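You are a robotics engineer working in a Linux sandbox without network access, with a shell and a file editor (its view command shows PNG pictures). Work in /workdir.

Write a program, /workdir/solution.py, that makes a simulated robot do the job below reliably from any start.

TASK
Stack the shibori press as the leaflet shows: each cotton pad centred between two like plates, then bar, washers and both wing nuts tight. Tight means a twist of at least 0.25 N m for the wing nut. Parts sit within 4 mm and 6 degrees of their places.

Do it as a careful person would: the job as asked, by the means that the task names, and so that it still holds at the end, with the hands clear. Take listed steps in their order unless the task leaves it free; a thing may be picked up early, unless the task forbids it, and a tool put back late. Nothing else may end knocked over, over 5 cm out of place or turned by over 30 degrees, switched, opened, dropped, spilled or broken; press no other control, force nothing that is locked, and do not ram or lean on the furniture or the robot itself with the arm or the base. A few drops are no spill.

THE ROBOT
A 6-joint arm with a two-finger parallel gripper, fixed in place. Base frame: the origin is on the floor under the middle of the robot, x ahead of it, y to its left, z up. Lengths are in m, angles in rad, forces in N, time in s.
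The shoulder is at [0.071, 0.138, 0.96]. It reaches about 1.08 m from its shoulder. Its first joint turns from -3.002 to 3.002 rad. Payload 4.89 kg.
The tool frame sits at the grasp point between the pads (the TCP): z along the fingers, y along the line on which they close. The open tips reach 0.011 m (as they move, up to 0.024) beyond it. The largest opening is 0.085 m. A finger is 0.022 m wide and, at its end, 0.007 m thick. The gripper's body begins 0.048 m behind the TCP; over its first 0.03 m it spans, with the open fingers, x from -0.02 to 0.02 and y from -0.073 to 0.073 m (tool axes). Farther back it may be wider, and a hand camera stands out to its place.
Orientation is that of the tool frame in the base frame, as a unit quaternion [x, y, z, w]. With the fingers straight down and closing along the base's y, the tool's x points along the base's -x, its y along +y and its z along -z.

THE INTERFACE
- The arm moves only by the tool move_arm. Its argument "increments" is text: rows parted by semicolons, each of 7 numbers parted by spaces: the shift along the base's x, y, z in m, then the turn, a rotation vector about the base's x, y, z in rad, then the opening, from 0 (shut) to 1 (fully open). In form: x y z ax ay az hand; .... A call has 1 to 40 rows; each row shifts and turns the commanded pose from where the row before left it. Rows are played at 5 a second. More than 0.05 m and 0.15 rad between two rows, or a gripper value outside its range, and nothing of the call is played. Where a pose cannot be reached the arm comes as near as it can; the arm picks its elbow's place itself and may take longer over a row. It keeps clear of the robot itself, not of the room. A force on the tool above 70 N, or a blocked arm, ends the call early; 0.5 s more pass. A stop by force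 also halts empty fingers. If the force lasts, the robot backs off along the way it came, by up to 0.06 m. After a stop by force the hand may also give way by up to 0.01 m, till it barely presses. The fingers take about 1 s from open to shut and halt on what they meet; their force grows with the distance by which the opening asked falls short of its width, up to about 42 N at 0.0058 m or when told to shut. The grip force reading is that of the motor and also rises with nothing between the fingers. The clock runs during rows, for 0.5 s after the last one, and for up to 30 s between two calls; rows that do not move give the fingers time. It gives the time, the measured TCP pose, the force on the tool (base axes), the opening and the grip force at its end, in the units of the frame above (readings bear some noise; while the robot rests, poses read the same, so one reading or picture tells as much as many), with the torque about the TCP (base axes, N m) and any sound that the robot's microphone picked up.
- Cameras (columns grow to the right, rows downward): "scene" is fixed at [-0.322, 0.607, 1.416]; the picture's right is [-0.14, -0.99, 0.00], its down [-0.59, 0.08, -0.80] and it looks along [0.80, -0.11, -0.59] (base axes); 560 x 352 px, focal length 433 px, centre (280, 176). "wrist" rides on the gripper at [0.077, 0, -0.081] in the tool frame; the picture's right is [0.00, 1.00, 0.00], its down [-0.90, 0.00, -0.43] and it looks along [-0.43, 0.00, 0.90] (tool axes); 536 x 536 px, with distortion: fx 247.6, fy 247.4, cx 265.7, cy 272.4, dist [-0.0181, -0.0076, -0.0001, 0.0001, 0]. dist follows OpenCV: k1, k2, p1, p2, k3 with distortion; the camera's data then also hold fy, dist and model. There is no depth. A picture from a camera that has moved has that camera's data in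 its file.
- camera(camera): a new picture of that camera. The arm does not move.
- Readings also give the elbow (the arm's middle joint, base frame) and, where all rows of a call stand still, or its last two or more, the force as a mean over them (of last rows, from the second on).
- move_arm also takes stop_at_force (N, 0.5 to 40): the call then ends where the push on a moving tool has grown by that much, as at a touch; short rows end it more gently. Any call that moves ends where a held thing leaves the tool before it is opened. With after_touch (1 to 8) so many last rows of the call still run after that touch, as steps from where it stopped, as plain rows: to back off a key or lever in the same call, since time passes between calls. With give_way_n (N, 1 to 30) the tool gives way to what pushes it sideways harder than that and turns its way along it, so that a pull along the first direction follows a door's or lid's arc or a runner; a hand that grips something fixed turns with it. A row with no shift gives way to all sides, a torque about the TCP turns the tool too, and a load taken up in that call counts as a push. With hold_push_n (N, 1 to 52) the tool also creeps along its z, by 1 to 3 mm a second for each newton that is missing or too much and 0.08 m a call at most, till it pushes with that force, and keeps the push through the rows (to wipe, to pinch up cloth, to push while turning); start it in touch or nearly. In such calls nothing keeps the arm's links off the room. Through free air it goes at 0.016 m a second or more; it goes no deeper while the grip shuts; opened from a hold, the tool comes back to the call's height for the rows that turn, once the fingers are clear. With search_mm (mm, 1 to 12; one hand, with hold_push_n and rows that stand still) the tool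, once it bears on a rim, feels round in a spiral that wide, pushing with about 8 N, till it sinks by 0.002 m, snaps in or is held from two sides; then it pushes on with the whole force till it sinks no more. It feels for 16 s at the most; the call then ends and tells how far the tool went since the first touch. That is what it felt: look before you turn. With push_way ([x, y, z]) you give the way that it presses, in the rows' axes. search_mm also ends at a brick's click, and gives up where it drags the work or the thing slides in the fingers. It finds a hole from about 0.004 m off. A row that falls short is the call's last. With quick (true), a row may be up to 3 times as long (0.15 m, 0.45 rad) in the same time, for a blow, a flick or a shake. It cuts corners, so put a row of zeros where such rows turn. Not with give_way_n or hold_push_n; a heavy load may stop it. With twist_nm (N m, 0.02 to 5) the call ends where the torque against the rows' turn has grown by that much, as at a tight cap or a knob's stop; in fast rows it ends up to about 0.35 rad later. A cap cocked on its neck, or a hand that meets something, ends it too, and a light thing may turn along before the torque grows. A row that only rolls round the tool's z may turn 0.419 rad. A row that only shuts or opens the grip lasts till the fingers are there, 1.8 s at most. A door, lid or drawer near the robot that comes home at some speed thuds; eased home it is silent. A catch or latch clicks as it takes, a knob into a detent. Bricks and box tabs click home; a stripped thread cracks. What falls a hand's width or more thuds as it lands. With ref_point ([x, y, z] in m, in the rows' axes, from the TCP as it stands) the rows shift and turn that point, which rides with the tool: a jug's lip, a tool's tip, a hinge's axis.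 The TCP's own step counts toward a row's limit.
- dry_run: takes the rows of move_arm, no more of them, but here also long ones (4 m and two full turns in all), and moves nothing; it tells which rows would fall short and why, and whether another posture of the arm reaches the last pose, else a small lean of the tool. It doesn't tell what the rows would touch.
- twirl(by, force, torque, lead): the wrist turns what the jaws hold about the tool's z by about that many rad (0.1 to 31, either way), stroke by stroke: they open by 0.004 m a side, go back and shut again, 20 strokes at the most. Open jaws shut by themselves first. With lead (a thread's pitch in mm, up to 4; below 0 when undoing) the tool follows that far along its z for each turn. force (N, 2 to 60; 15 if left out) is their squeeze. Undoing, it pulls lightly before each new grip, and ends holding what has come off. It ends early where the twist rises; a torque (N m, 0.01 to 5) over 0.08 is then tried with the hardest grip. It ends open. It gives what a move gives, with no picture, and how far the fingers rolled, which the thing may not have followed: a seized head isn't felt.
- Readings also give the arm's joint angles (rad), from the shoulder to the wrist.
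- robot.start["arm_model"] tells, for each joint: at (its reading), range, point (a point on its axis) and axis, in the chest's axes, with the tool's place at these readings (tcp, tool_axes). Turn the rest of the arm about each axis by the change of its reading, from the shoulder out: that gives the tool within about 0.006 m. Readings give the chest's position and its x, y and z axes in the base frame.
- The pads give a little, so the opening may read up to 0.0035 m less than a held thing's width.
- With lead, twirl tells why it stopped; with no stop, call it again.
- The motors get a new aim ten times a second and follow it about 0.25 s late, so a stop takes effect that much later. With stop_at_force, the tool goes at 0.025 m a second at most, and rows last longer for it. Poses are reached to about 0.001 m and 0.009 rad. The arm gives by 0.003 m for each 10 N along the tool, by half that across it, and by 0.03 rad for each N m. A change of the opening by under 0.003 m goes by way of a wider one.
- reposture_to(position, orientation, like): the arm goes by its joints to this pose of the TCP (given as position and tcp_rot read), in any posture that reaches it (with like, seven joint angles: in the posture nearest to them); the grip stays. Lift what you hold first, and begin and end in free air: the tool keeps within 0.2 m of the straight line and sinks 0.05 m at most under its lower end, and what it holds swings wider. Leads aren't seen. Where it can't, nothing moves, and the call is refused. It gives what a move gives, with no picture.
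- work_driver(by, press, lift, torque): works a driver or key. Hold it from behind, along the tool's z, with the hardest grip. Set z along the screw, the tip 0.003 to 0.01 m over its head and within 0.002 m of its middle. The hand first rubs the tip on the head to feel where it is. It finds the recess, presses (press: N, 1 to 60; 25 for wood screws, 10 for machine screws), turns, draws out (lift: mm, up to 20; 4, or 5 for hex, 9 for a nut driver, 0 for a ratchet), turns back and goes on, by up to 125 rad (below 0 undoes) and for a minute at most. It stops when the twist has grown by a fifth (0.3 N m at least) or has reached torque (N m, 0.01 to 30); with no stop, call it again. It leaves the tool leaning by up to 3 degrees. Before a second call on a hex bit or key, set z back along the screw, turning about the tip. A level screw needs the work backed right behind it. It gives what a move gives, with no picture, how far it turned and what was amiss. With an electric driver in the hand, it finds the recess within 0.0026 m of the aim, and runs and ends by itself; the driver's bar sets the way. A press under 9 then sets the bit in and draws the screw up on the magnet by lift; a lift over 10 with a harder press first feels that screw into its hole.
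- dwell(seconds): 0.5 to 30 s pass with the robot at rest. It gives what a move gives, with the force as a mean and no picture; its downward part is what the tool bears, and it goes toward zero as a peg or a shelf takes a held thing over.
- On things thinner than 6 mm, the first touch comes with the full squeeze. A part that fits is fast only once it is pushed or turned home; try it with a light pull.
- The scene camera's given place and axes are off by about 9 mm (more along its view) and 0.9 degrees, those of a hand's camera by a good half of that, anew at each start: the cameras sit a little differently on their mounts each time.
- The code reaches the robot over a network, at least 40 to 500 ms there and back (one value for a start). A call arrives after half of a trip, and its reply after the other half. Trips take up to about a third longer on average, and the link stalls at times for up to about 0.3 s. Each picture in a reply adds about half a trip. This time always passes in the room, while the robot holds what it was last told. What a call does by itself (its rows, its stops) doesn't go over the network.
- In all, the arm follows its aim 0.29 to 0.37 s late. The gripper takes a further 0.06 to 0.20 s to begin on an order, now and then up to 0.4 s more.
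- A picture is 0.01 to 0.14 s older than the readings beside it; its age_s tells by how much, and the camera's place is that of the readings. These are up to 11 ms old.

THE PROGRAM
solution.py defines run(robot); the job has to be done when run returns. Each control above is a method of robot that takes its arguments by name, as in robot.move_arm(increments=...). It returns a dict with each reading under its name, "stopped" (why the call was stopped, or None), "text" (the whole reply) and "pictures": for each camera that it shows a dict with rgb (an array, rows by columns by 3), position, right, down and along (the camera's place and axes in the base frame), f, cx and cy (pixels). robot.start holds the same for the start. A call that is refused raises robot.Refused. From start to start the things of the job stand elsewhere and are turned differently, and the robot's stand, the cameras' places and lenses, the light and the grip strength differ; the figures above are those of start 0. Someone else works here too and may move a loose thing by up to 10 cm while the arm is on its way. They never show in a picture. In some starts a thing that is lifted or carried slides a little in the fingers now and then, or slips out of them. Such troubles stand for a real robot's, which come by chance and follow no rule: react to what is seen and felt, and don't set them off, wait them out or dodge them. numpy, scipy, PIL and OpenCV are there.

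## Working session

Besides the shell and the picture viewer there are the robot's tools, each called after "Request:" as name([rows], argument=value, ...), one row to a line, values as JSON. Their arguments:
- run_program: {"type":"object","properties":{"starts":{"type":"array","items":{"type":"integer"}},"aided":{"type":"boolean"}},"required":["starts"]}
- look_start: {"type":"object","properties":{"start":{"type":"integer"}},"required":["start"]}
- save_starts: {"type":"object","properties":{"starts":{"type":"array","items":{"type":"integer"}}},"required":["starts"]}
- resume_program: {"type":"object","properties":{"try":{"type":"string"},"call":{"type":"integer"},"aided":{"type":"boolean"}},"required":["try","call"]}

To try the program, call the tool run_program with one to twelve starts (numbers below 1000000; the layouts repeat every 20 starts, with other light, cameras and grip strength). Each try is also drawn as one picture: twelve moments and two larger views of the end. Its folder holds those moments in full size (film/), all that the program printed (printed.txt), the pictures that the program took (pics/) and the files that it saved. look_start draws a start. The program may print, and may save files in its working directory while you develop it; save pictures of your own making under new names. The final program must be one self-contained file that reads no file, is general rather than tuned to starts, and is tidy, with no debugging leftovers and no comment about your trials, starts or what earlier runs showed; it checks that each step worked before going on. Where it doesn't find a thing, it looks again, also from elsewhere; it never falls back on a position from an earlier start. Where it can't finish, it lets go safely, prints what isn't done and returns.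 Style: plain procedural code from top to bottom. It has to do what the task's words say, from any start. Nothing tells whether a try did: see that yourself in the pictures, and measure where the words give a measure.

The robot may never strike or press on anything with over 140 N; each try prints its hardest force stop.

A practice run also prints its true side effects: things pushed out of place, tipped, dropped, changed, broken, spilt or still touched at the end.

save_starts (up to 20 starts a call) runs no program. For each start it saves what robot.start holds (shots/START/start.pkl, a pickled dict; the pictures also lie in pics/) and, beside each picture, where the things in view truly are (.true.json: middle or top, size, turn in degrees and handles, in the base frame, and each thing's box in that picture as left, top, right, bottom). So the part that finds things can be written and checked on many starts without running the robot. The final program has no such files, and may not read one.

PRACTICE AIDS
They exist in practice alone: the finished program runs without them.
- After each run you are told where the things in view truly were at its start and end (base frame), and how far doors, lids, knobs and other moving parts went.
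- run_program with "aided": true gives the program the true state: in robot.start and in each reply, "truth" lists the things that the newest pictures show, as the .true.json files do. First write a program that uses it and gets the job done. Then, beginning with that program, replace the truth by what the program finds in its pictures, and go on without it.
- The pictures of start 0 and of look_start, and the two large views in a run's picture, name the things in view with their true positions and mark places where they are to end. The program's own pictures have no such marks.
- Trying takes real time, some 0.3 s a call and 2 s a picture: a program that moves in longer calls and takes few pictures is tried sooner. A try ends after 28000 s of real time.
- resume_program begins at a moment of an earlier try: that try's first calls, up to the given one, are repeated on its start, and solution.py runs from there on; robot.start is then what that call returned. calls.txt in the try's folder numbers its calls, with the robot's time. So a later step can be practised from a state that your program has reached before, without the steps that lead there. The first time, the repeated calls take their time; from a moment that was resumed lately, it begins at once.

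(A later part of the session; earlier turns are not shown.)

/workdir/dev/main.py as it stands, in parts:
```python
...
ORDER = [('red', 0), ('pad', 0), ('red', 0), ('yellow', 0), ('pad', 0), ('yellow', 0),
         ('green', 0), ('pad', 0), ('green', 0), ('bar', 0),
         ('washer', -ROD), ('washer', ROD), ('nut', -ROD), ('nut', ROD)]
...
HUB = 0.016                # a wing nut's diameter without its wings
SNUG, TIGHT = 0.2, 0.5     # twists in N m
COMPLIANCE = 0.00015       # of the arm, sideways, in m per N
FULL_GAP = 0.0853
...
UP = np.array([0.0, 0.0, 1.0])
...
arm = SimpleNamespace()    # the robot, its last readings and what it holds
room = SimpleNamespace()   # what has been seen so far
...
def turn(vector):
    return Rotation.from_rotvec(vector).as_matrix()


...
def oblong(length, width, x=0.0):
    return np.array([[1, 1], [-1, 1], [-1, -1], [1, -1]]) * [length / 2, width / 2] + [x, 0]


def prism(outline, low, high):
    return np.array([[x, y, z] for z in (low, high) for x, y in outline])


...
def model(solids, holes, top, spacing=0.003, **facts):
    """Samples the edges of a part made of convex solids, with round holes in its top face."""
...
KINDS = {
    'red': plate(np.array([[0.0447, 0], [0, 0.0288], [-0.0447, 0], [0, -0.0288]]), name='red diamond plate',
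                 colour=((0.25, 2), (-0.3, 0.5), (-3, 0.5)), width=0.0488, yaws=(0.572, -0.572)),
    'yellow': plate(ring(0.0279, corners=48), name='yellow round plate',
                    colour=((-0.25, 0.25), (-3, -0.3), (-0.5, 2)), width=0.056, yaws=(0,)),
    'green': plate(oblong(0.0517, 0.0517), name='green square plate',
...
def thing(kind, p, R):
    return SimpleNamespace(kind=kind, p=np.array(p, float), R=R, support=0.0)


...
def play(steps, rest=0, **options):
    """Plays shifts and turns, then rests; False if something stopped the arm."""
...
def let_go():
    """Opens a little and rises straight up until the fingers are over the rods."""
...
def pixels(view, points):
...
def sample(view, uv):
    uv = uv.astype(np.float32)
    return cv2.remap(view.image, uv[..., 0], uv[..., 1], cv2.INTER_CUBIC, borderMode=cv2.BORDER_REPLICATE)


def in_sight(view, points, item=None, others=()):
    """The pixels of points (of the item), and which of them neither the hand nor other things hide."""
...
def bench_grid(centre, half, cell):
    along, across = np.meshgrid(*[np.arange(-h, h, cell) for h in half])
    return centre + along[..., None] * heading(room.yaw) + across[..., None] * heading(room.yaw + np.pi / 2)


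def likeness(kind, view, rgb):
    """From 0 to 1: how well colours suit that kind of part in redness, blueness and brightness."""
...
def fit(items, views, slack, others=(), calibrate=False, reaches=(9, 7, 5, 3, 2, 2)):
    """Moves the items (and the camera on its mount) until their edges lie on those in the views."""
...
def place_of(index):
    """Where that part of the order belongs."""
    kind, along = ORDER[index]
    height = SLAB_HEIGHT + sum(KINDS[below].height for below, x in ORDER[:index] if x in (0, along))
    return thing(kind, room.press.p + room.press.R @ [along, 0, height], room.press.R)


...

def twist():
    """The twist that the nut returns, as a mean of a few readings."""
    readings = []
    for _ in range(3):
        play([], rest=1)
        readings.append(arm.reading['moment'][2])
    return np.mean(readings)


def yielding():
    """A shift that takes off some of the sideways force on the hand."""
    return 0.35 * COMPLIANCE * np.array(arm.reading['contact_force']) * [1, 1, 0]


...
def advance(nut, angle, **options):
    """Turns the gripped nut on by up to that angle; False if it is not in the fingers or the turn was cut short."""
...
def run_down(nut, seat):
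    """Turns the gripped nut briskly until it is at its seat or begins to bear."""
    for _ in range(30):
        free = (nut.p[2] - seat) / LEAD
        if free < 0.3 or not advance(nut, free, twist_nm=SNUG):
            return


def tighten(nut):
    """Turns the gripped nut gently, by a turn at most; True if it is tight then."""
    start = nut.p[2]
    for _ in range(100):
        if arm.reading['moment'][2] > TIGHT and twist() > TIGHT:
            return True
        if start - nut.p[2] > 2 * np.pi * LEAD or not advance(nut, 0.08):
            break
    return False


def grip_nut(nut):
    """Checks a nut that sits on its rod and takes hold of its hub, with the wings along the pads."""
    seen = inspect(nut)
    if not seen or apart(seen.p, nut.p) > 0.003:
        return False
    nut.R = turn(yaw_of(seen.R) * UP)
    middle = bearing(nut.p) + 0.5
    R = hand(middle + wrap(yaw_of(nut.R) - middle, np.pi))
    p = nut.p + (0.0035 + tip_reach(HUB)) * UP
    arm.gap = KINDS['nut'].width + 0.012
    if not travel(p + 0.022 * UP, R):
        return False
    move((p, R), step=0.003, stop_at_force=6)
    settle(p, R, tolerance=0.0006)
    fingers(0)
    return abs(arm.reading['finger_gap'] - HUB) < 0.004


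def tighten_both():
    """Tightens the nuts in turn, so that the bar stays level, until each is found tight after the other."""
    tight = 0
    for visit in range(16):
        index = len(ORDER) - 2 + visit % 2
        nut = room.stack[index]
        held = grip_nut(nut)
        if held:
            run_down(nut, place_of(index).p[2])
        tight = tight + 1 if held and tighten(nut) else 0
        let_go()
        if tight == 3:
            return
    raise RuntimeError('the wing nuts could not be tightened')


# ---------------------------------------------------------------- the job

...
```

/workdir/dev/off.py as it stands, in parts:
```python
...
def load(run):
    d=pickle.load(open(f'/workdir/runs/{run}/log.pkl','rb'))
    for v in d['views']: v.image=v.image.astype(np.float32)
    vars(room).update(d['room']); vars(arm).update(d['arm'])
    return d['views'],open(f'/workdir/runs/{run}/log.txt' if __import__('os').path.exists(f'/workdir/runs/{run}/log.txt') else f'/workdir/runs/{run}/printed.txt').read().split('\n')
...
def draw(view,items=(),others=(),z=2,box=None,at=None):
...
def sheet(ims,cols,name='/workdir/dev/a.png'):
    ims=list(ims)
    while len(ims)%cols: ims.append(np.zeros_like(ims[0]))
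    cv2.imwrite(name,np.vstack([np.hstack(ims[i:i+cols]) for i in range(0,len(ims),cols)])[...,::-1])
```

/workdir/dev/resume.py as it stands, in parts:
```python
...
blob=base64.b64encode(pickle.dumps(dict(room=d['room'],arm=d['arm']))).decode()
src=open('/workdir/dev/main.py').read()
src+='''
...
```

```bash
cd /workdir && python3 - <<'EOF'
s=open('dev/main.py').read()
a=s.index('def twist():'); b=s.index('def yielding():')
s=s[:a]+'''def twist():
    """The twist that the nut still returns when the hand has come to rest."""
    play([], rest=10)
    return arm.reading['moment'][2]


'''+s[b:]
a=s.index('def tighten(nut):'); b=s.index('def grip_nut(nut):')
s=s[:a]+'''def tighten(nut, limit):
    """Turns the gripped nut gently, by a turn at most; True once it returns that twist."""
    for _ in range(80):
        if arm.reading['moment'][2] > limit and twist() > limit:
            return True
        if not advance(nut, 0.08):
            break
    return False


'''+s[b:]
a=s.index('def tighten_both():'); b=s.index('# ---------------------------------------------------------------- the job')
s=s[:a]+'''def tighten_both():
    """Tightens the nuts in turn and in stages, so that the bar stays level, until each is tight after the other."""
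    tight = 0
    for visit in range(16):
        index = len(ORDER) - 2 + visit % 2
        nut, limit = room.stack[index], STAGES[min(visit // 2, len(STAGES) - 1)]
        held = grip_nut(nut)
        if held:
            run_down(nut, place_of(index).p[2])
        tight = tight + 1 if held and tighten(nut, limit) and limit == STAGES[-1] else 0
        let_go()
        if tight == 3:
            return
    raise RuntimeError('the wing nuts could not be tightened')


'''+s[b:]
s=s.replace("SNUG, TIGHT = 0.2, 0.5     # twists in N m\n","SNUG = 0.2                 # the twist that ends a nut's free run, in N m\nSTAGES = (0.07, 0.15, 0.5)     # the twists that the nuts are tightened to, one after the other\n")
open('dev/main.py','w').write(s)
EOF
for r in 22 24 29; do echo == $r; grep -n -B2 -A7 "left the tool" runs/014_start$r/log.txt | awk -F'[ :-]+' '$2<1300' | cut -c1-210 | head -48; done; grep -n "held \[" runs/014_start2[249]/log.txt | cut -c1-120
```

```text
== 22
107- 441.0    settle [ 0.7 -0.3 -0.1] [-0.1 -0.2 -0.3] p[669.4 309.6 779.1] F[ 0.1 -0.1  0.7] M[0.01, 0.01, -0.01] gap66.5 
108- 444.9 pick green(669.7 309.1 757.4 y-45.0 t0.5 s0.80) p[669.6 309.4 799.7] F[ 0.  -0.3 -0.4] M[0.01, 0.05, 0.02] gap52.1  [-0.9  0.  21.8] rot[0. 0. 0.]
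109: 447.8    STOP stopped in row 11: the held thing left the tool; the commanded pose is now the measured one
110: 447.8 PLACE FAILED 6 p[581.5 498.5 952.5] F[-1.1  0.8 -0.6] M[-0.09, -0.03, 0.0] gap6.0 stopped in row 11: the held thing left the tool; the command z-goal 100.3
111- 454.6    pic 32
112- 454.6    conf green(573.6 523.3 830.4 y-10.4 t0.0 s0.66) False
113- 454.6    conf green(566.6 524.6 830.4 y-10.5 t0.0 s0.49) False
114- 458.6    pic 33
115- 463.2    pic 34
116- 463.2    conf green(509.6 458.5 830.4 y-6.4 t0.0 s0.17) False
117- 463.2 inspect 6 None None
== 24
21- 115.0    settle [ 0.6  0.6 -0.3] [ 0.4 -0.  -0.1] p[287.2 477.9 779.8] F[-0.2  0.7 -0.2] M[0.03, -0.02, -0.02] gap63.0 
22- 118.8 pick red(287.8 478.6 757.0 y-45.0 t0.1 s0.82) p[288.  478.8 798.7] F[-0.3 -0.7  1.1] M[0.0, -0.02, -0.01] gap48.9  [-0.6 -0.  22.6] rot[  -0.    -0.  -147.2]
23: 120.5    STOP stopped in row 6: the held thing left the tool; the commanded pose is now the measured one
24: 120.5 PLACE FAILED 0 p[287.7 477.5 929.6] F[ 0.8  0.  -0.1] M[0.03, 0.06, 0.01] gap1.9 stopped in row 6: the held thing left the tool; the commande z-goal 136.6
25- 131.5    pic 14
26- 131.5    conf red(497.3 397.5 770.4 y-45.0 t0.0 s0.28) False
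27- 131.5    conf red(477.3 359.9 770.4 y-46.0 t0.0 s0.25) False
28- 135.2    pic 15
29- 135.2    conf red(564.1 445.2 770.4 y-45.1 t0.0 s0.33) False
30- 135.2    conf red(476.4 357.2 770.4 y-46.5 t0.0 s0.22) False
31- 139.7    pic 16
--
89- 366.0    settle [-0.1 -0.4 -0.2] [-0.4  0.2  0. ] p[362.2 553.2 778.3] F[ 0.  -1.1 -0.2] M[-0.01, -0.04, 0.01] gap70.3 
90- 369.9 pick yellow(361.8 552.6 757.7 y-45.0 t0.5 s0.85) p[362.  553.7 799.1] F[-0.2  0.  -0.5] M[-0.02, 0.02, -0.03] gap55.9  [ 0.3  0.  21.2] rot[  -0.   -0. -180.]
91: 372.2    STOP stopped in row 9: the held thing left the tool; the commanded pose is now the measured one
92: 372.2 PLACE FAILED 3 p[374.2 534.2 952.7] F[ 0.1 -0.7  1.2] M[-0.06, -0.05, 0.02] gap0.0 stopped in row 9: the held thing left the tool; the commande z-goal 131.1
93- 383.1    pic 33
94- 383.1    conf yellow(480.2 357.8 800.4 y-45.1 t0.0 s0.66) False
95- 383.1    conf yellow(476.4 361.7 800.4 y-45.1 t0.0 s0.55) False
96- 383.1    conf yellow(439.2 429.6 800.4 y109.7 t0.0 s0.15) False
97- 386.9    pic 34
98- 386.9    conf yellow(477.8 357.2 800.4 y-45.0 t0.0 s0.59) False
99- 386.9    conf yellow(474.2 360.8 800.4 y-44.9 t0.0 s0.46) False
--
187- 703.6    settle [-0.2  0.1  0.6] [ 0.1 -0.3 -0.1] p[213.7 404.4 778.3] F[-0.1 -0.1 -0.7] M[0.01, 0.01, -0.02] gap66.5 
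188- 707.5 pick green(213.5 404.3 756.8 y-45.0 t0.2 s0.82) p[214.1 404.8 798. ] F[-0.6 -0.8 -0.7] M[-0.02, 0.0, 0.03] gap51.8  [-0.2 -0.  21.1] rot[  0.   0. 180.]
189: 713.8    STOP stopped in row 29: the held thing left the tool; the commanded pose is now the measured one
190: 713.8 PLACE FAILED 8 p[464.1 362.1 953.6] F[-0.1  0.4 -0.5] M[-0.04, 0.05, 0.0] gap1.6 stopped in row 29: the held thing left the tool; the command z-goal 80.1
191- 718.9    pic 58
192- 718.9    conf green(457.9 362.8 852.4 y-34.0 t0.0 s0.71) True
193- 718.9 inspect 8 green(457.9 362.8 852.4 y-34.0 t0.0 s0.71) (array([-17.7, -11.4,  -0. ]), False)
194- 725.3    pic 59
195- 725.3    conf green(457.6 362.9 852.4 y-33.9 t0.0 s0.79) True
196- 727.5    settle [0.5 0.5 0.1] [-0.1  0.1  0. ] p[457.1 362.4 884.8] F[ 0.2 -0.4  0.2] M[-0.02, 0.02, -0.02] gap66.2 
197- 729.4    settle [-0.3 -0.7 -0.4] [-0.1  0.1  0. ] p[457.9 363.6 874.3] F[-0.1  0.1  0.3] M[-0.02, -0.01, -0.01] gap66.2 
--
--
--
== 29
194- 695.0    settle [ 0.3 -0.1 -0. ] [ 0.1 -0.2 -0.1] p[316.7 712.7 782.1] F[0.  0.2 0.5] M[-0.02, -0.02, 0.01] gap53.2 
195- 698.4 pick nut(316.7 711.9 749.5 y-45.6 t2.9 s0.63) p[316.4 713.  802. ] F[-0.9 -0.1 -0.4] M[0.0, 0.0, 0.0] gap38.4  [-0.3 -0.  33.1] rot[  0.   0. -90.]
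196: 702.1    STOP stopped in row 16: the held thing left the tool; the commanded pose is now the measured one
197: 702.1 PLACE FAILED 12 p[487.1 515.6 954.6] F[-0.3 -0.1 -0.2] M[0.0, 0.02, -0.03] gap0.0 stopped in row 16: the held thing left the tool; the command z-goal 43.4
198- 710.7    pic 50
199- 710.7    conf nut(483.5 523.9 878.1 y72.1 t0.0 s0.27) False
200- 710.7    conf nut(497.8 469.0 878.1 y117.9 t0.0 s0.25) False
201- 710.7    conf nut(496.3 500.3 878.1 y-61.3 t0.0 s0.24) False
202- 714.0    pic 51
203- 714.0    conf nut(499.6 502.3 878.1 y-54.3 t0.0 s0.19) False
204- 714.0    conf nut(505.8 489.6 894.8 y113.2 t6.4 s0.18) False
runs/014_start22/log.txt:24: 126.7   held [-0.5  0.1 22.1] rot[   0.    -0.2 -147.4] s0.95
runs/014_start22/log.txt:39: 185.5   held [-21.1  -0.2  21.2] rot[ 0.2 -0.4 -0. ] s0.79
runs/014_start22/log.txt:52: 233.8   held [ 0.3 -0.2 22.7] rot[ -0.1   0.1 -32.5] s0.93
runs/014_start22/log.txt:67: 298.2   held [ 0.2 -0.  21. ] rot[  -0.3   -0.2 -179.8] s0.90
runs/014_start22/log.txt:82: 355.2   held [ 0.1  0.2 22.2] rot[0.3 0.3 0.3] s0.77
runs/014_start22/log.txt:95: 403.6   held [-0.2 -0.3 21. ] rot[-0.2 -0.   0.1] s0.94
runs/014_start22/log.txt:131: 535.9   held [ 0.3 -0.4 24.8] rot[-0.1  0.1 -0. ] s1.02
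runs/014_start22/log.txt:146: 581.4   held [ 0.7 -0.3 21.2] rot[-0.   0.1  0.5] s0.73
runs/014_start22/log.txt:159: 628.0   held [ 0.9 -0.4 22.1] rot[   0.    -0.2 -179.8] s1.00
runs/014_start22/log.txt:174: 673.0   held [ 0.5 -0.1 25.1] rot[ 0.5 -0.1  0.2] s0.82
runs/014_start22/log.txt:189: 721.8   held [-0.9 -0.1 23.5] rot[  0.1  -0.2 -34.4] s0.91
runs/014_start22/log.txt:204: 766.5   held [ 0.1 -0.2 23.2] rot[ 0.2  0.1 -1.2] s0.83
runs/014_start22/log.txt:219: 812.5   held [-0.4  0.8 33. ] rot[  0.3   0.  -88.8] s0.75
runs/014_start22/log.txt:258: 970.5   held [-2.7  0.9 33.7] rot[ -0.1   0.  -89.7] s0.55
runs/014_start24/log.txt:49: 215.6   held [-0.6  0.2 21.8] rot[  -0.1    0.3 -147.2] s0.93
runs/014_start24/log.txt:64: 274.1   held [-21.3  -0.6  22. ] rot[-0.3  0.1 -0.2] s0.75
runs/014_start24/log.txt:77: 319.5   held [-0.2 -0.5 22.5] rot[ -0.  -0. -33.] s0.98
runs/014_start24/log.txt:119: 472.4   held [-0.4 -0.8 21.2] rot[ -0.2  -0.1 179.9] s0.91
runs/014_start24/log.txt:134: 525.1   held [ 0.2 -0.4 22.3] rot[-0.2 -0.1 -0.6] s0.57
runs/014_start24/log.txt:147: 568.9   held [ 0.  -0.8 22.7] rot[-0.2  0.4 -2.9] s0.80
runs/014_start24/log.txt:162: 618.7   held [-0.2 -0.7 22.2] rot[0.2 0.3 0.1] s0.96
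runs/014_start24/log.txt:177: 667.1   held [-0.  -0.6 22.2] rot[-0.   0.1 -0.1] s0.61
runs/014_start24/log.txt:200: 737.1   held [-0.7 -0.8 21.9] rot[ 0.1  0.1 -0.1] s0.98
runs/014_start24/log.txt:215: 784.9   held [-0.  -1.  24.4] rot[-0.2 -0.1  0.1] s0.95
runs/014_start24/log.txt:230: 838.6   held [-0.6 -0.7 23.4] rot[ 0.3 -0.1  0. ] s0.81
runs/014_start24/log.txt:245: 884.0   held [-1.1 -0.7 23.1] rot[ 0.1  0.  -0. ] s0.88
runs/014_start24/log.txt:259: 930.7   held [-0.1  0.7 32.9] rot[  0.2   0.5 -88.9] s0.72
runs/014_start24/log.txt:298:1095.9   held [-1.3  0.5 33.4] rot[  0.1  -0.3 -90.8] s0.74
runs/014_start29/log.txt:24: 120.8   held [-0.2 -0.1 22.3] rot[   0.1   -0.1 -147.4] s1.00
runs/014_start29/log.txt:39: 179.0   held [-19.5   0.5  21.7] rot[ 0.3  0.2 -0.2] s0.81
runs/014_start29/log.txt:52: 220.4   held [ 0.6  0.5 22. ] rot[ -0.1   0.2 -32.7] s0.96
runs/014_start29/log.txt:67: 278.5   held [ 0.   0.5 21.1] rot[  -0.    -0.4 -179.8] s0.95
runs/014_start29/log.txt:82: 328.8   held [ 0.5  0.3 21.6] rot[-0.1  0.7  0.1] s0.70
runs/014_start29/log.txt:95: 369.6   held [-0.2  0.5 20.8] rot[0.  0.  0.1] s0.97
runs/014_start29/log.txt:110: 419.4   held [-0.4  0.3 21.2] rot[ -0.2  -0.1 180. ] s0.94
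runs/014_start29/log.txt:125: 463.7   held [ 0.6  0.5 21.9] rot[-0.3  0.1  0.4] s0.77
runs/014_start29/log.txt:138: 500.8   held [-0.1  0.8 22.1] rot[-0.3  0.  -0.1] s0.91
runs/014_start29/log.txt:153: 542.1   held [ 1.2  0.7 24.9] rot[ 0.   0.3 -0.1] s0.81
runs/014_start29/log.txt:168: 590.9   held [-0.3  0.5 23.1] rot[-0.3  0.   7. ] s0.81
runs/014_start29/log.txt:182: 660.8   held [-0.4  0.5 23.5] rot[0.1 0.1 7.1] s0.82
runs/014_start29/log.txt:223: 771.3   held [-0.6 -0.  32.7] rot[  0.    0.1 -89.6] s0.74
runs/014_start29/log.txt:261: 929.1   held [-0.9 -0.  33.8] rot[ -0.2   0.2 -89.2] s0.73
```

```bash
cd /workdir/dev && cat > t10.py <<'EOF'
from off import *
ims=[]
for run,k in (('014_start24',0),('014_start26',0),('014_start29',0)):
    V,L=load(run)
    v=[x for x in V if x.on_hand][5]
    row=[np.clip(v.image,0,255).astype(np.uint8)]
    for kind in ('pad','bar','nut'):
        row.append(np.repeat((likeness(kind,v,v.image).prod(0)*255).astype(np.uint8)[...,None],3,2))
    g=np.log(v.image[...,1]+10)-np.log(v.grey[1]+10)
    row.append(np.repeat(np.clip(128+g*250,0,255).astype(np.uint8)[...,None],3,2))
    ims+=[cv2.resize(r[::-1,::-1],(380,380),interpolation=cv2.INTER_AREA) for r in row]
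sheet(ims,5)
EOF
python3 t10.py
```

```text
(no output)
```

View /workdir/dev/a.png

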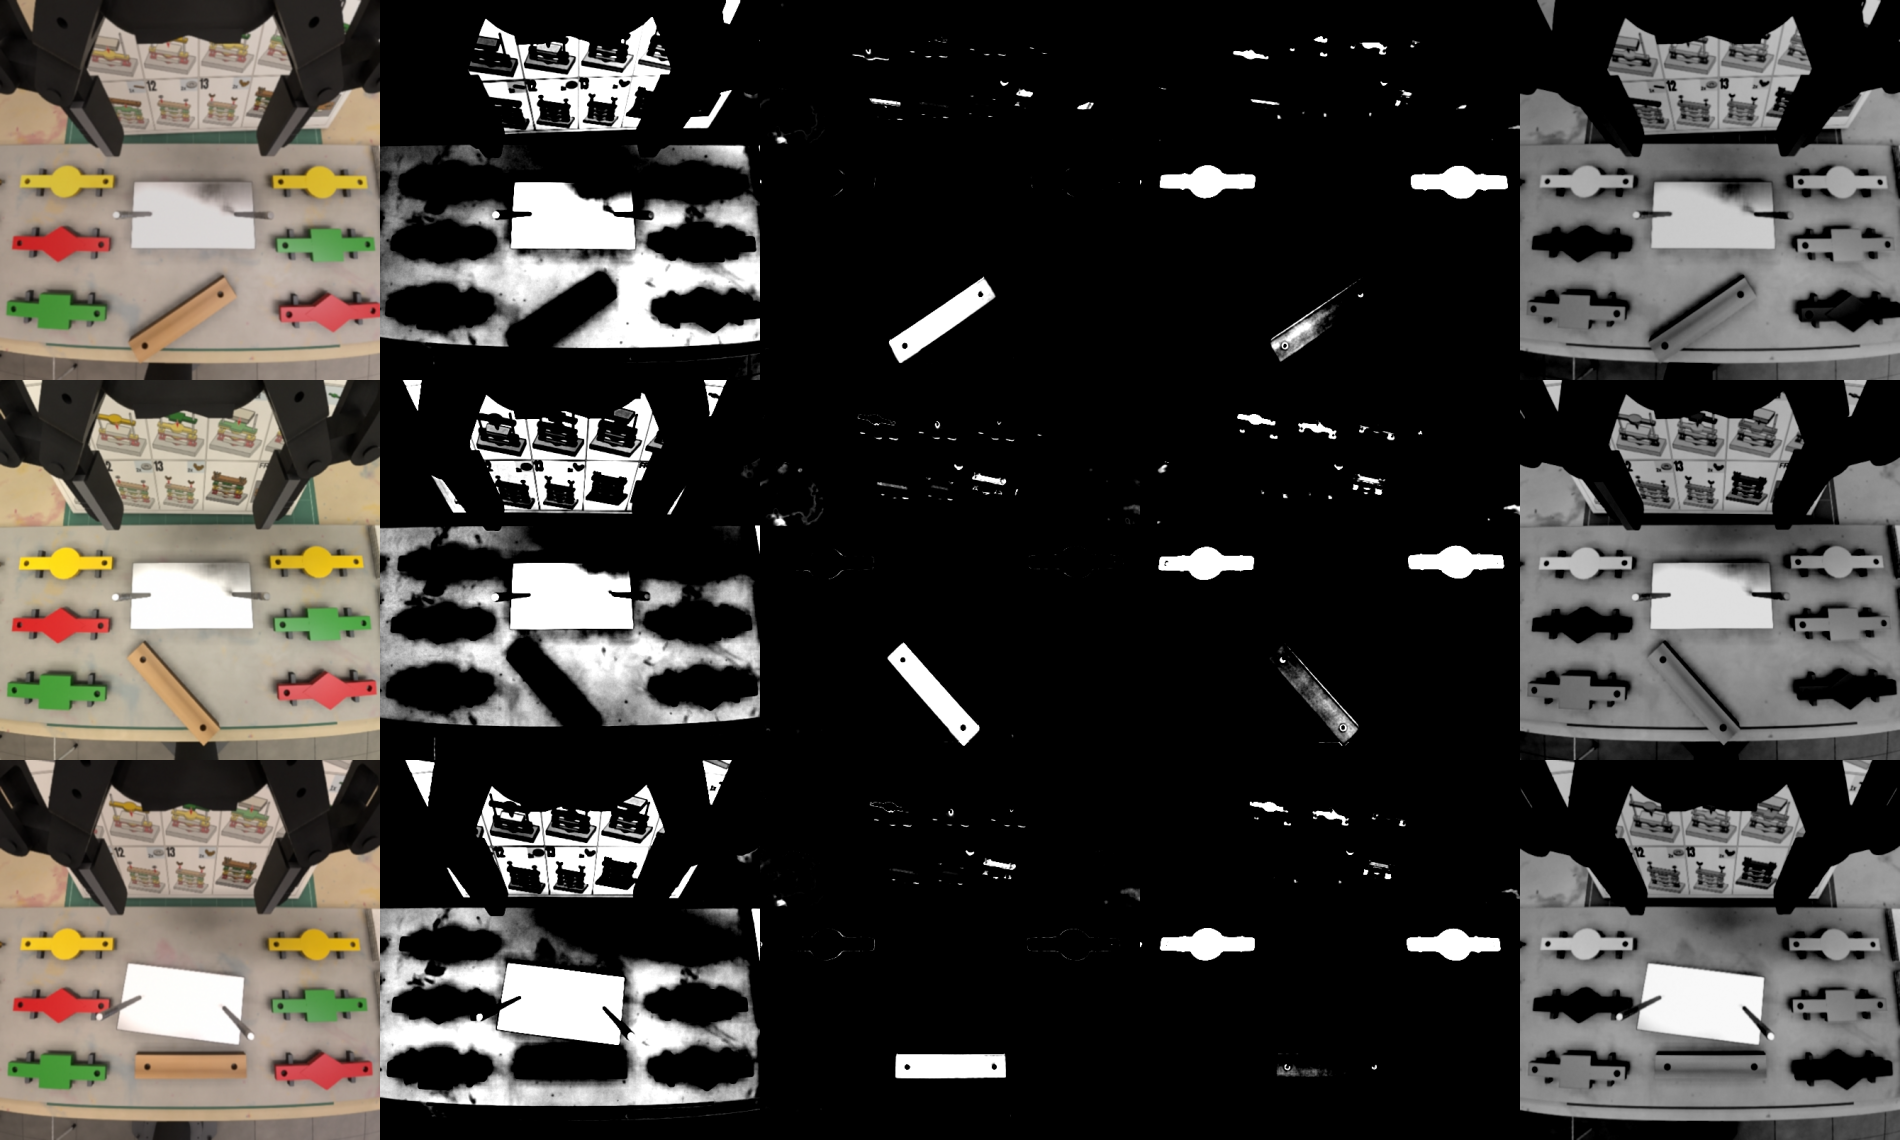

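```bash
cd /workdir/dev && cat > t10.py <<'EOF'
from off import *
ims=[]
V,L=load('014_start24')
print([l for l in L if 'STOCK' in l][0])
for k in (2,3,7):
    ims.append(draw(V[k],z=1.2))
V,L=load('014_start29')
for k in (51,54,57):
    ims.append(draw(V[k],z=1.2))
sheet(ims,3)
EOF
python3 t10.py
```

```text
  69.8 STOCK bar(352.2 253.2 748.6 y-12.1 t0.7 s0.78) red(287.8 478.6 757.0 y-45.0 t0.1 s0.82) green(598.7 167.4 757.4 y-45.0 t0.2 s0.76) yellow(362.0 552.8 757.3 y-45.0 t0.7 s0.83) yellow(672.9 241.5 757.5 y-45.0 t0.6 s0.82) green(213.6 404.3 757.4 y-45.0 t0.1 s0.80) red(524.6 93.2 757.2 y-45.0 t0.1 s0.81) nut(210.0 605.8 748.6 y-45.6 t1.3 s0.58) nut(259.8 655.1 748.4 y-47.7 t3.5 s0.58) pad(707.9 67.7 749.1 y44.9 t0.5 s0.76) pad(790.9 150.8 749.5 y45.0 t1.1 s0.68) washer(157.0 552.7 758.2 y-46.0 t0.4 s0.69) washer(107.3 503.3 758.1 y-51.7 t0.8 s0.69) pad(624.7 -15.6 749.1 y45.2 t0.6 s0.70)
```

View /workdir/dev/a.png

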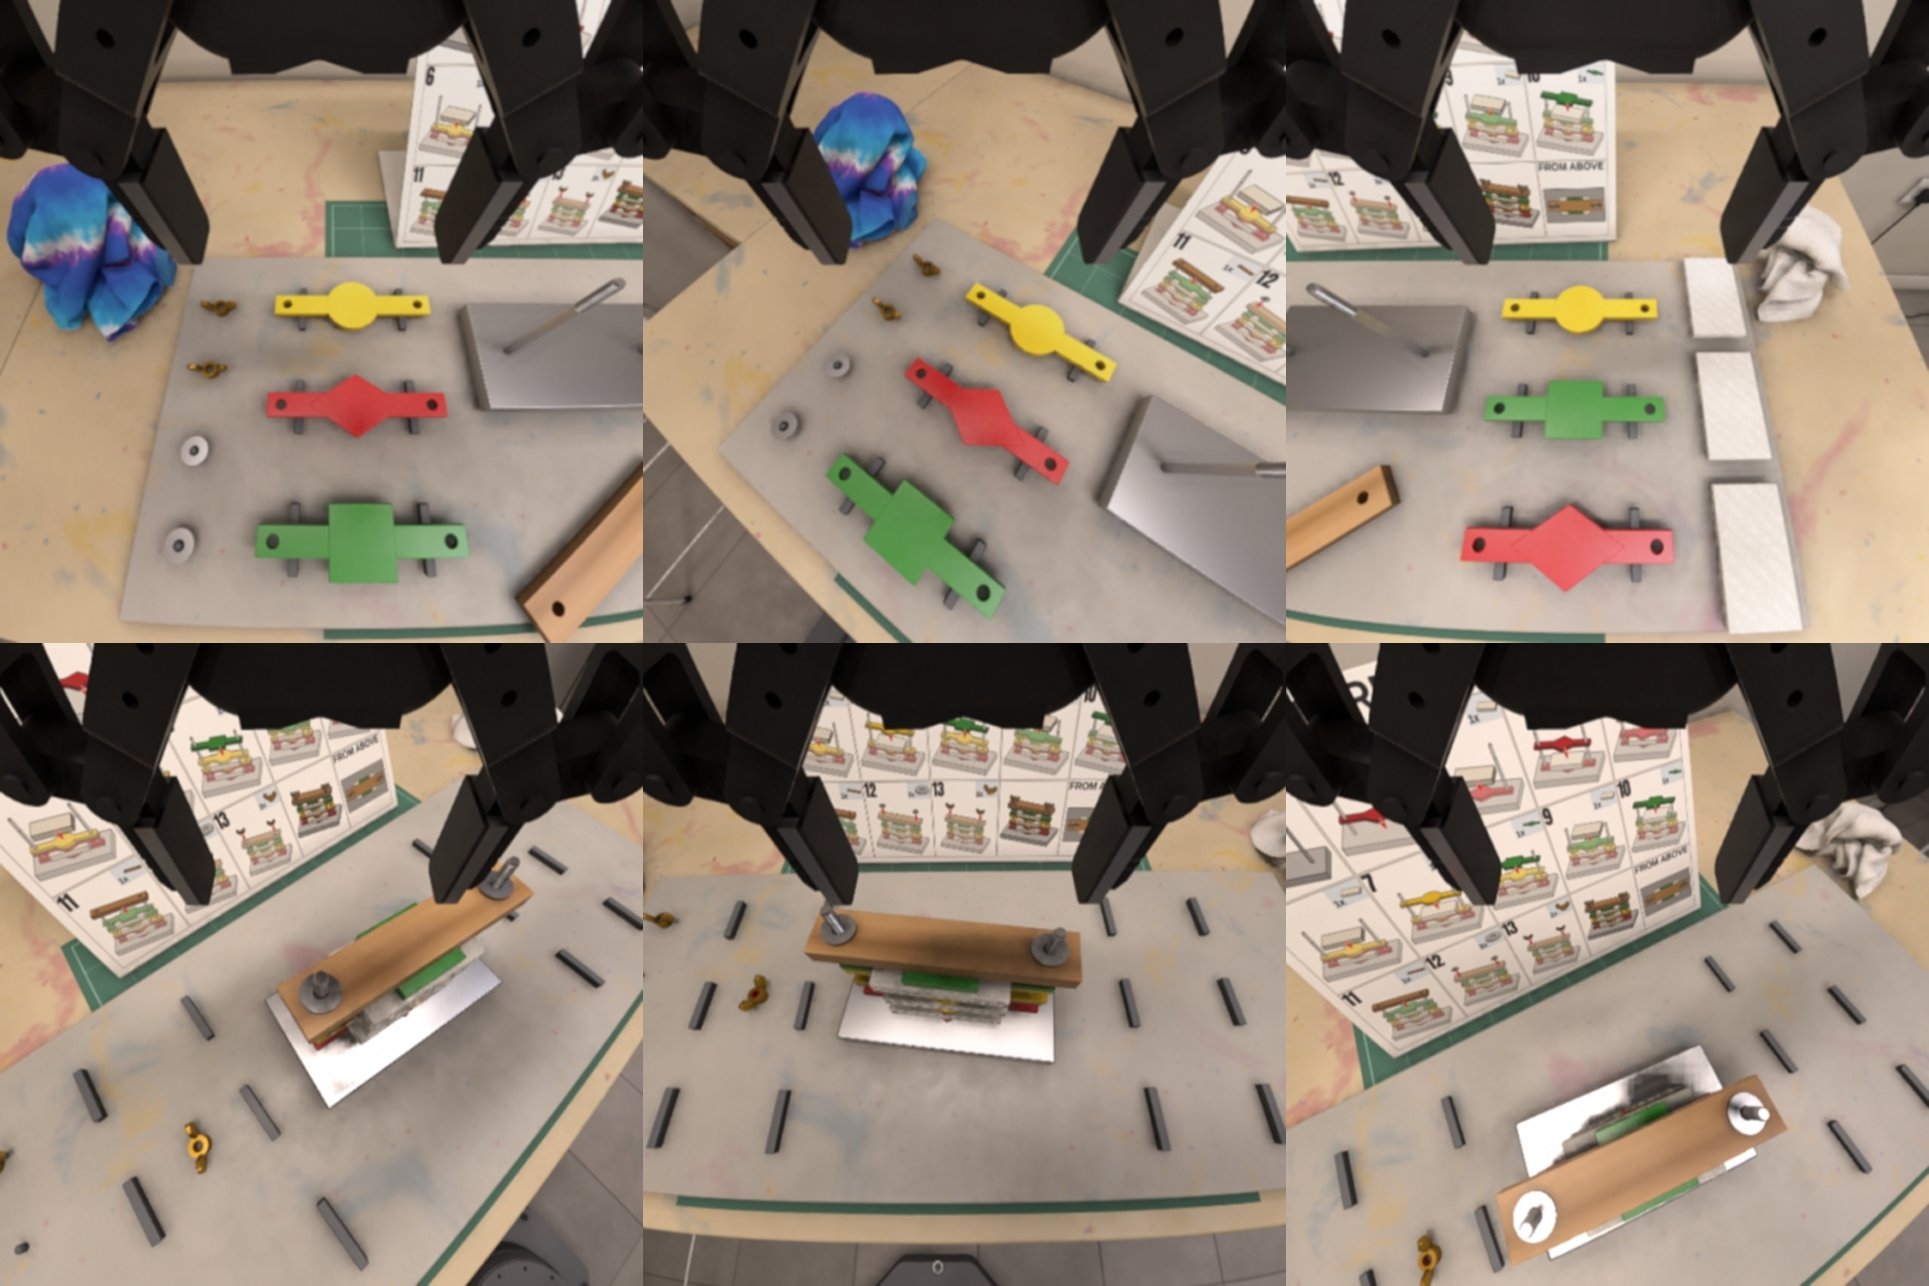

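```bash
cd /workdir/dev && cat > t11.py <<'EOF'
from off import *
import json,glob
for s in range(0,20,2):
    f=sorted(glob.glob(f'/workdir/shots/{s}/pics/*scene*.true.json'))[0]
    d=json.load(open(f))
    things=d if isinstance(d,list) else d.get('things',d)
    if s==0: print([ (t.get('name'),t.get('size')) for t in things])
    P=np.array([t['middle'] for t in things if 'plate' in t['name']])
    b=[t for t in things if 'board' in t['name']][0]
    yaw=np.radians([v for k,v in b.items() if 'turn' in k][0]); R=turn(yaw*UP)
    c=R@((P@R).min(0)+(P@R).max(0))/2
    print(s,[(t['name'][:12],((np.array(t['middle'])-c)@R*1e3).round().tolist()) for t in things if any(k in t['name'] for k in('leaf','board','base','bar'))], np.degrees(yaw), len(P))
V,L=load('014_start29')
print(room.centre,room.yaw)
st=[l for l in L if 'STOCK' in l][0]
pl=[thing('rests',[float(a)/1e3,float(b)/1e3,room.level],turn(np.radians(float(y))*UP)) for k,a,b,y in re.findall(r'(red|green|yellow)\((\S+) (\S+) \S+ y(\S+)',st)]
for x in (0.05,0.052,0.054):
  for l in (0.046,0.05,0.054):
    KINDS['rests']=model([prism(oblong(0.006,l,s*x),0,0.009) for s in (-1,1)],[],0.009)
    sup=[]
    for p in pl:
        q=thing('rests',p.p,p.R); fit([q],V[53:59],[1e-5]*6,[room.press]+room.stack[:10],reaches=(2,)); sup.append(q.support)
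    print(x,l,np.round(np.mean(sup),2))
EOF
python3 t11.py
```

```text
[('press base', [0.2, 0.11, 0.15]), ('red diamond plate', [0.166, 0.058, 0.008]), ('pleated cotton pad', [0.1, 0.056, 0.014]), ('red diamond plate', [0.166, 0.058, 0.008]), ('yellow round plate', [0.166, 0.056, 0.008]), ('pleated cotton pad', [0.1, 0.056, 0.014]), ('yellow round plate', [0.166, 0.056, 0.008]), ('green square plate', [0.166, 0.052, 0.008]), ('pleated cotton pad', [0.1, 0.056, 0.014]), ('green square plate', [0.166, 0.052, 0.008]), ('clamp bar', [0.18, 0.036, 0.014]), ('steel washer', [0.024, 0.024, 0.003]), ('steel washer', [0.024, 0.024, 0.003]), ('wing nut', [0.039, 0.016, 0.02]), ('wing nut', [0.039, 0.016, 0.02])]Traceback (most recent call last):
  File "/workdir/dev/t11.py", line 8, in <module>
    P=np.array([t['middle'] for t in things if 'plate' in t['name']])
                ~^^^^^^^^^^
KeyError: 'middle'
```

```bash
cd /workdir/dev && ls /workdir/shots/0/pics; python3 -c "
import json
d=json.load(open('/workdir/shots/0/pics/000_scene.true.json')); print(str(d)[:700])"; grep -l -i "leaflet" -r /workdir/shots/*/pics/*.json /workdir/start0 /workdir/runs/*/*.txt 2>/dev/null | head; ls /workdir/runs/016_start28 | head -20
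```

```text
000_scene.json
000_scene.png
000_scene.true.json
000_wrist.json
000_wrist.png
000_wrist.true.json
{'time_s': 0.0, 'things': [{'name': 'press base', 'centre': [0.599, 0.61, 0.824], 'size': [0.2, 0.11, 0.15], 'yaw': 142.0, 'tilt': 0, 'foot_top_z': [0.749, 0.899], 'box': [193, 110, 273, 200]}, {'name': 'red diamond plate', 'centre': [0.359, 0.691, 0.762], 'size': [0.166, 0.058, 0.008], 'yaw': -45.0, 'tilt': 0, 'foot_top_z': [0.758, 0.766], 'box': [169, 215, 233, 267]}, {'name': 'pleated cotton pad', 'centre': [0.696, 0.197, 0.756], 'size': [0.1, 0.056, 0.014], 'yaw': -135.0, 'tilt': 0, 'foot_top_z': [0.749, 0.763], 'box': [358, 126, 399, 149]}, {'name': 'red diamond plate', 'centre': [0.596, 0.306, 0.762], 'size': [0.166, 0.058, 0.008], 'yaw': -45.0, 'tilt': 0, 'foot_top_z': [0.758, 0.766],
calls.txt
film
film.png
log.pkl
log.txt
pics
printed.txt
solution.py
```

```bash
cd /workdir/dev && cat > t11.py <<'EOF'
from off import *
ims=[]
for s in (20,22,23,25,26,27):
    V,L=load(f'014_start{s}')
    v=[x for x in V if x.on_hand][0]
    g=bench_grid(room.centre,(0.6,0.36),0.002)
    im=np.clip(sample(v,pixels(v,g)),0,255).astype(np.uint8)[::-1].copy()
    for a in np.arange(-0.3,0.31,0.1): cv2.line(im,(0,int(180-a/0.002)),(599,int(180-a/0.002)),(0,255,255),1)
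    for a in np.arange(-0.5,0.51,0.1): cv2.line(im,(int(300+a/0.002),0),(int(300+a/0.002),359),(0,255,255),1)
    ims.append(im[:360,:600])
sheet(ims,3)
V,L=load('014_start29')
st=[l for l in L if 'STOCK' in l][0]
pl=[thing('rests',[float(a)/1e3,float(b)/1e3,room.level],turn(np.radians(float(y))*UP)) for k,a,b,y in re.findall(r'(red|green|yellow)\((\S+) (\S+) \S+ y(\S+)',st)]
for x in (0.048,0.05,0.052,0.054):
  for l in (0.046,0.05,0.054,0.058):
    KINDS['rests']=model([prism(oblong(0.006,l,s*x),0,0.009) for s in (-1,1)],[],0.009)
    sup=[]
    for p in pl:
        q=thing('rests',p.p,p.R); fit([q],V[53:59],[1e-5]*6,[room.press]+room.stack[:10],reaches=(2,)); sup.append(q.support)
    print(x,l,np.round(np.mean(sup),2),end=' | ')
  print()
EOF
python3 t11.py
```

```text
0.048 0.046 0.28 | 0.048 0.05 0.33 | 0.048 0.054 0.27 | 0.048 0.058 0.25 | 
0.05 0.046 0.17 | 0.05 0.05 0.23 | 0.05 0.054 0.16 | 0.05 0.058 0.15 | 
0.052 0.046 0.23 | 0.052 0.05 0.31 | 0.052 0.054 0.2 | 0.052 0.058 0.18 | 
0.054 0.046 0.5 | 0.054 0.05 0.66 | 0.054 0.054 0.46 | 0.054 0.058 0.43 | 
```

View /workdir/dev/a.png

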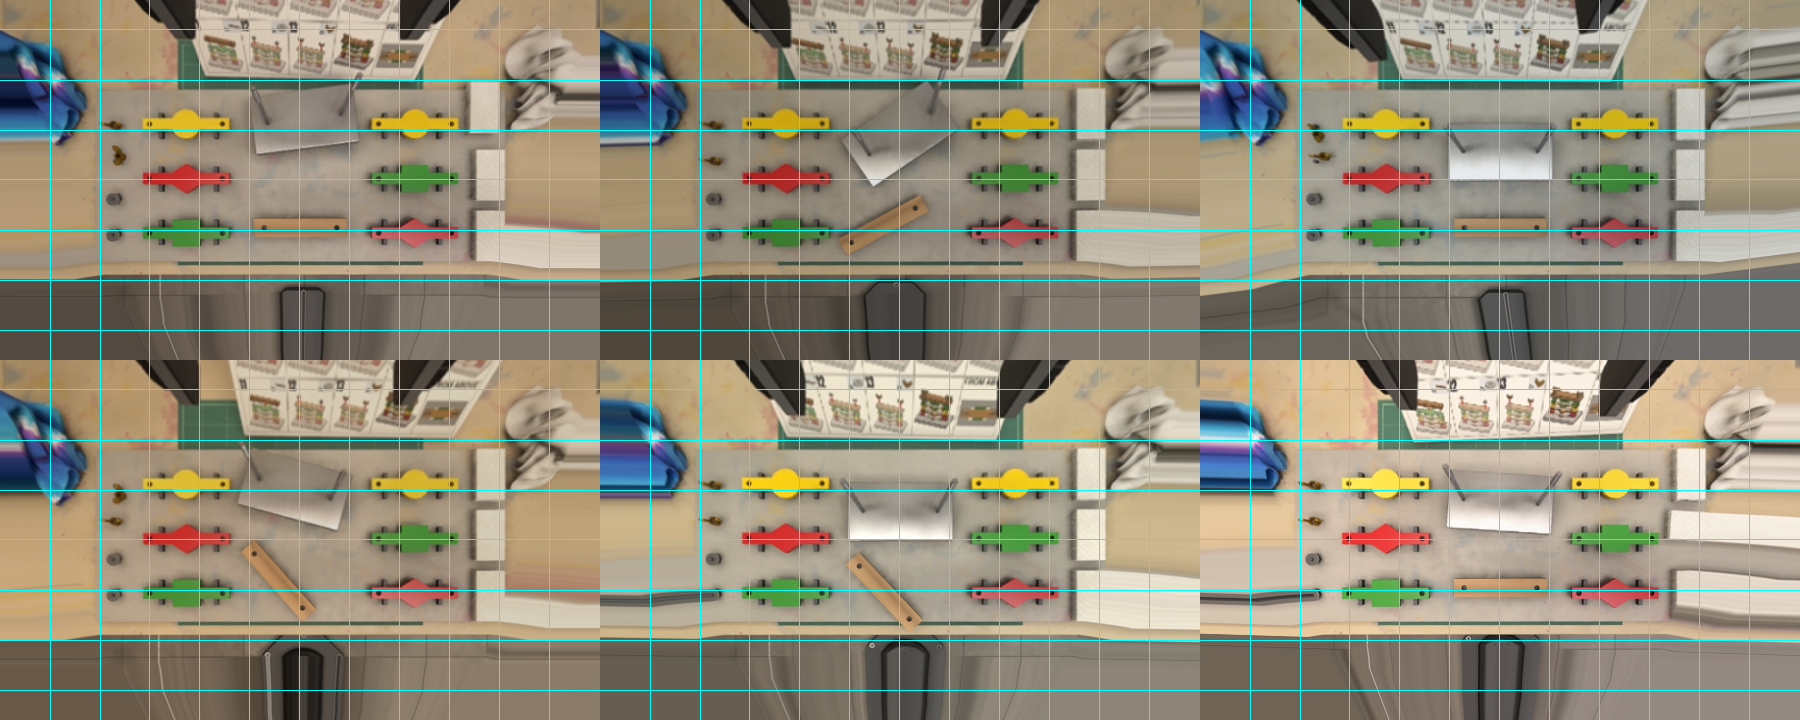

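```bash
cd /workdir/dev && cat > t12.py <<'EOF'
from off import *
for s in (20,22,23,24,25,26,27,28,29,30,31):
    V,L=load(f'014_start{s}')
    st=[l for l in L if 'STOCK' in l][0]
    pads=[thing('pad',np.array([float(a),float(b),float(c)])/1e3,turn(np.radians(float(y))*UP)) for a,b,c,y in re.findall(r'pad\((\S+) (\S+) (\S+) y(\S+)',st)]
    out=[]
    for v in [x for x in V if x.on_hand][:9]:
        for p in pads:
            m=KINDS['pad']; rim=m.points[m.points[:,2]>0.0135]*[0.7,0.7,1]
            uv,seen=in_sight(v,p.p+rim@p.R.T)
            if seen.mean()>0.8:
                out.append(np.median(np.log(sample(v,uv[None])[0][seen,1]+10)-np.log(v.grey[1]+10)))
    v=[x for x in V if x.on_hand][0]
    uv,seen=in_sight(v,bench_grid(room.centre,(0.37,0.16),0.004)); g=np.log(sample(v,uv)[seen,1]+10)-np.log(v.grey[1]+10)
    print(s,'pad %.2f %.2f %.2f'%(min(out),np.median(out),max(out)),'board 70%% %.2f 80%% %.2f'%tuple(np.percentile(g,[70,80])))
EOF
python3 t12.py
```

```text
20 pad 0.25 0.34 0.39 board 70% 0.06 80% 0.09
22 pad 0.30 0.36 0.43 board 70% 0.06 80% 0.08
23 pad 0.21 0.32 0.44 board 70% 0.08 80% 0.12
24 pad 0.28 0.36 0.38 board 70% 0.06 80% 0.09
25 pad 0.29 0.31 0.41 board 70% 0.05 80% 0.08
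26 pad 0.28 0.36 0.44 board 70% 0.07 80% 0.10
27 pad 0.22 0.29 0.39 board 70% 0.10 80% 0.13
28 pad 0.19 0.31 0.43 board 70% 0.08 80% 0.12
29 pad 0.22 0.33 0.43 board 70% 0.06 80% 0.13
30 pad 0.28 0.38 0.46 board 70% 0.05 80% 0.07
31 pad 0.25 0.34 0.40 board 70% 0.07 80% 0.09
```

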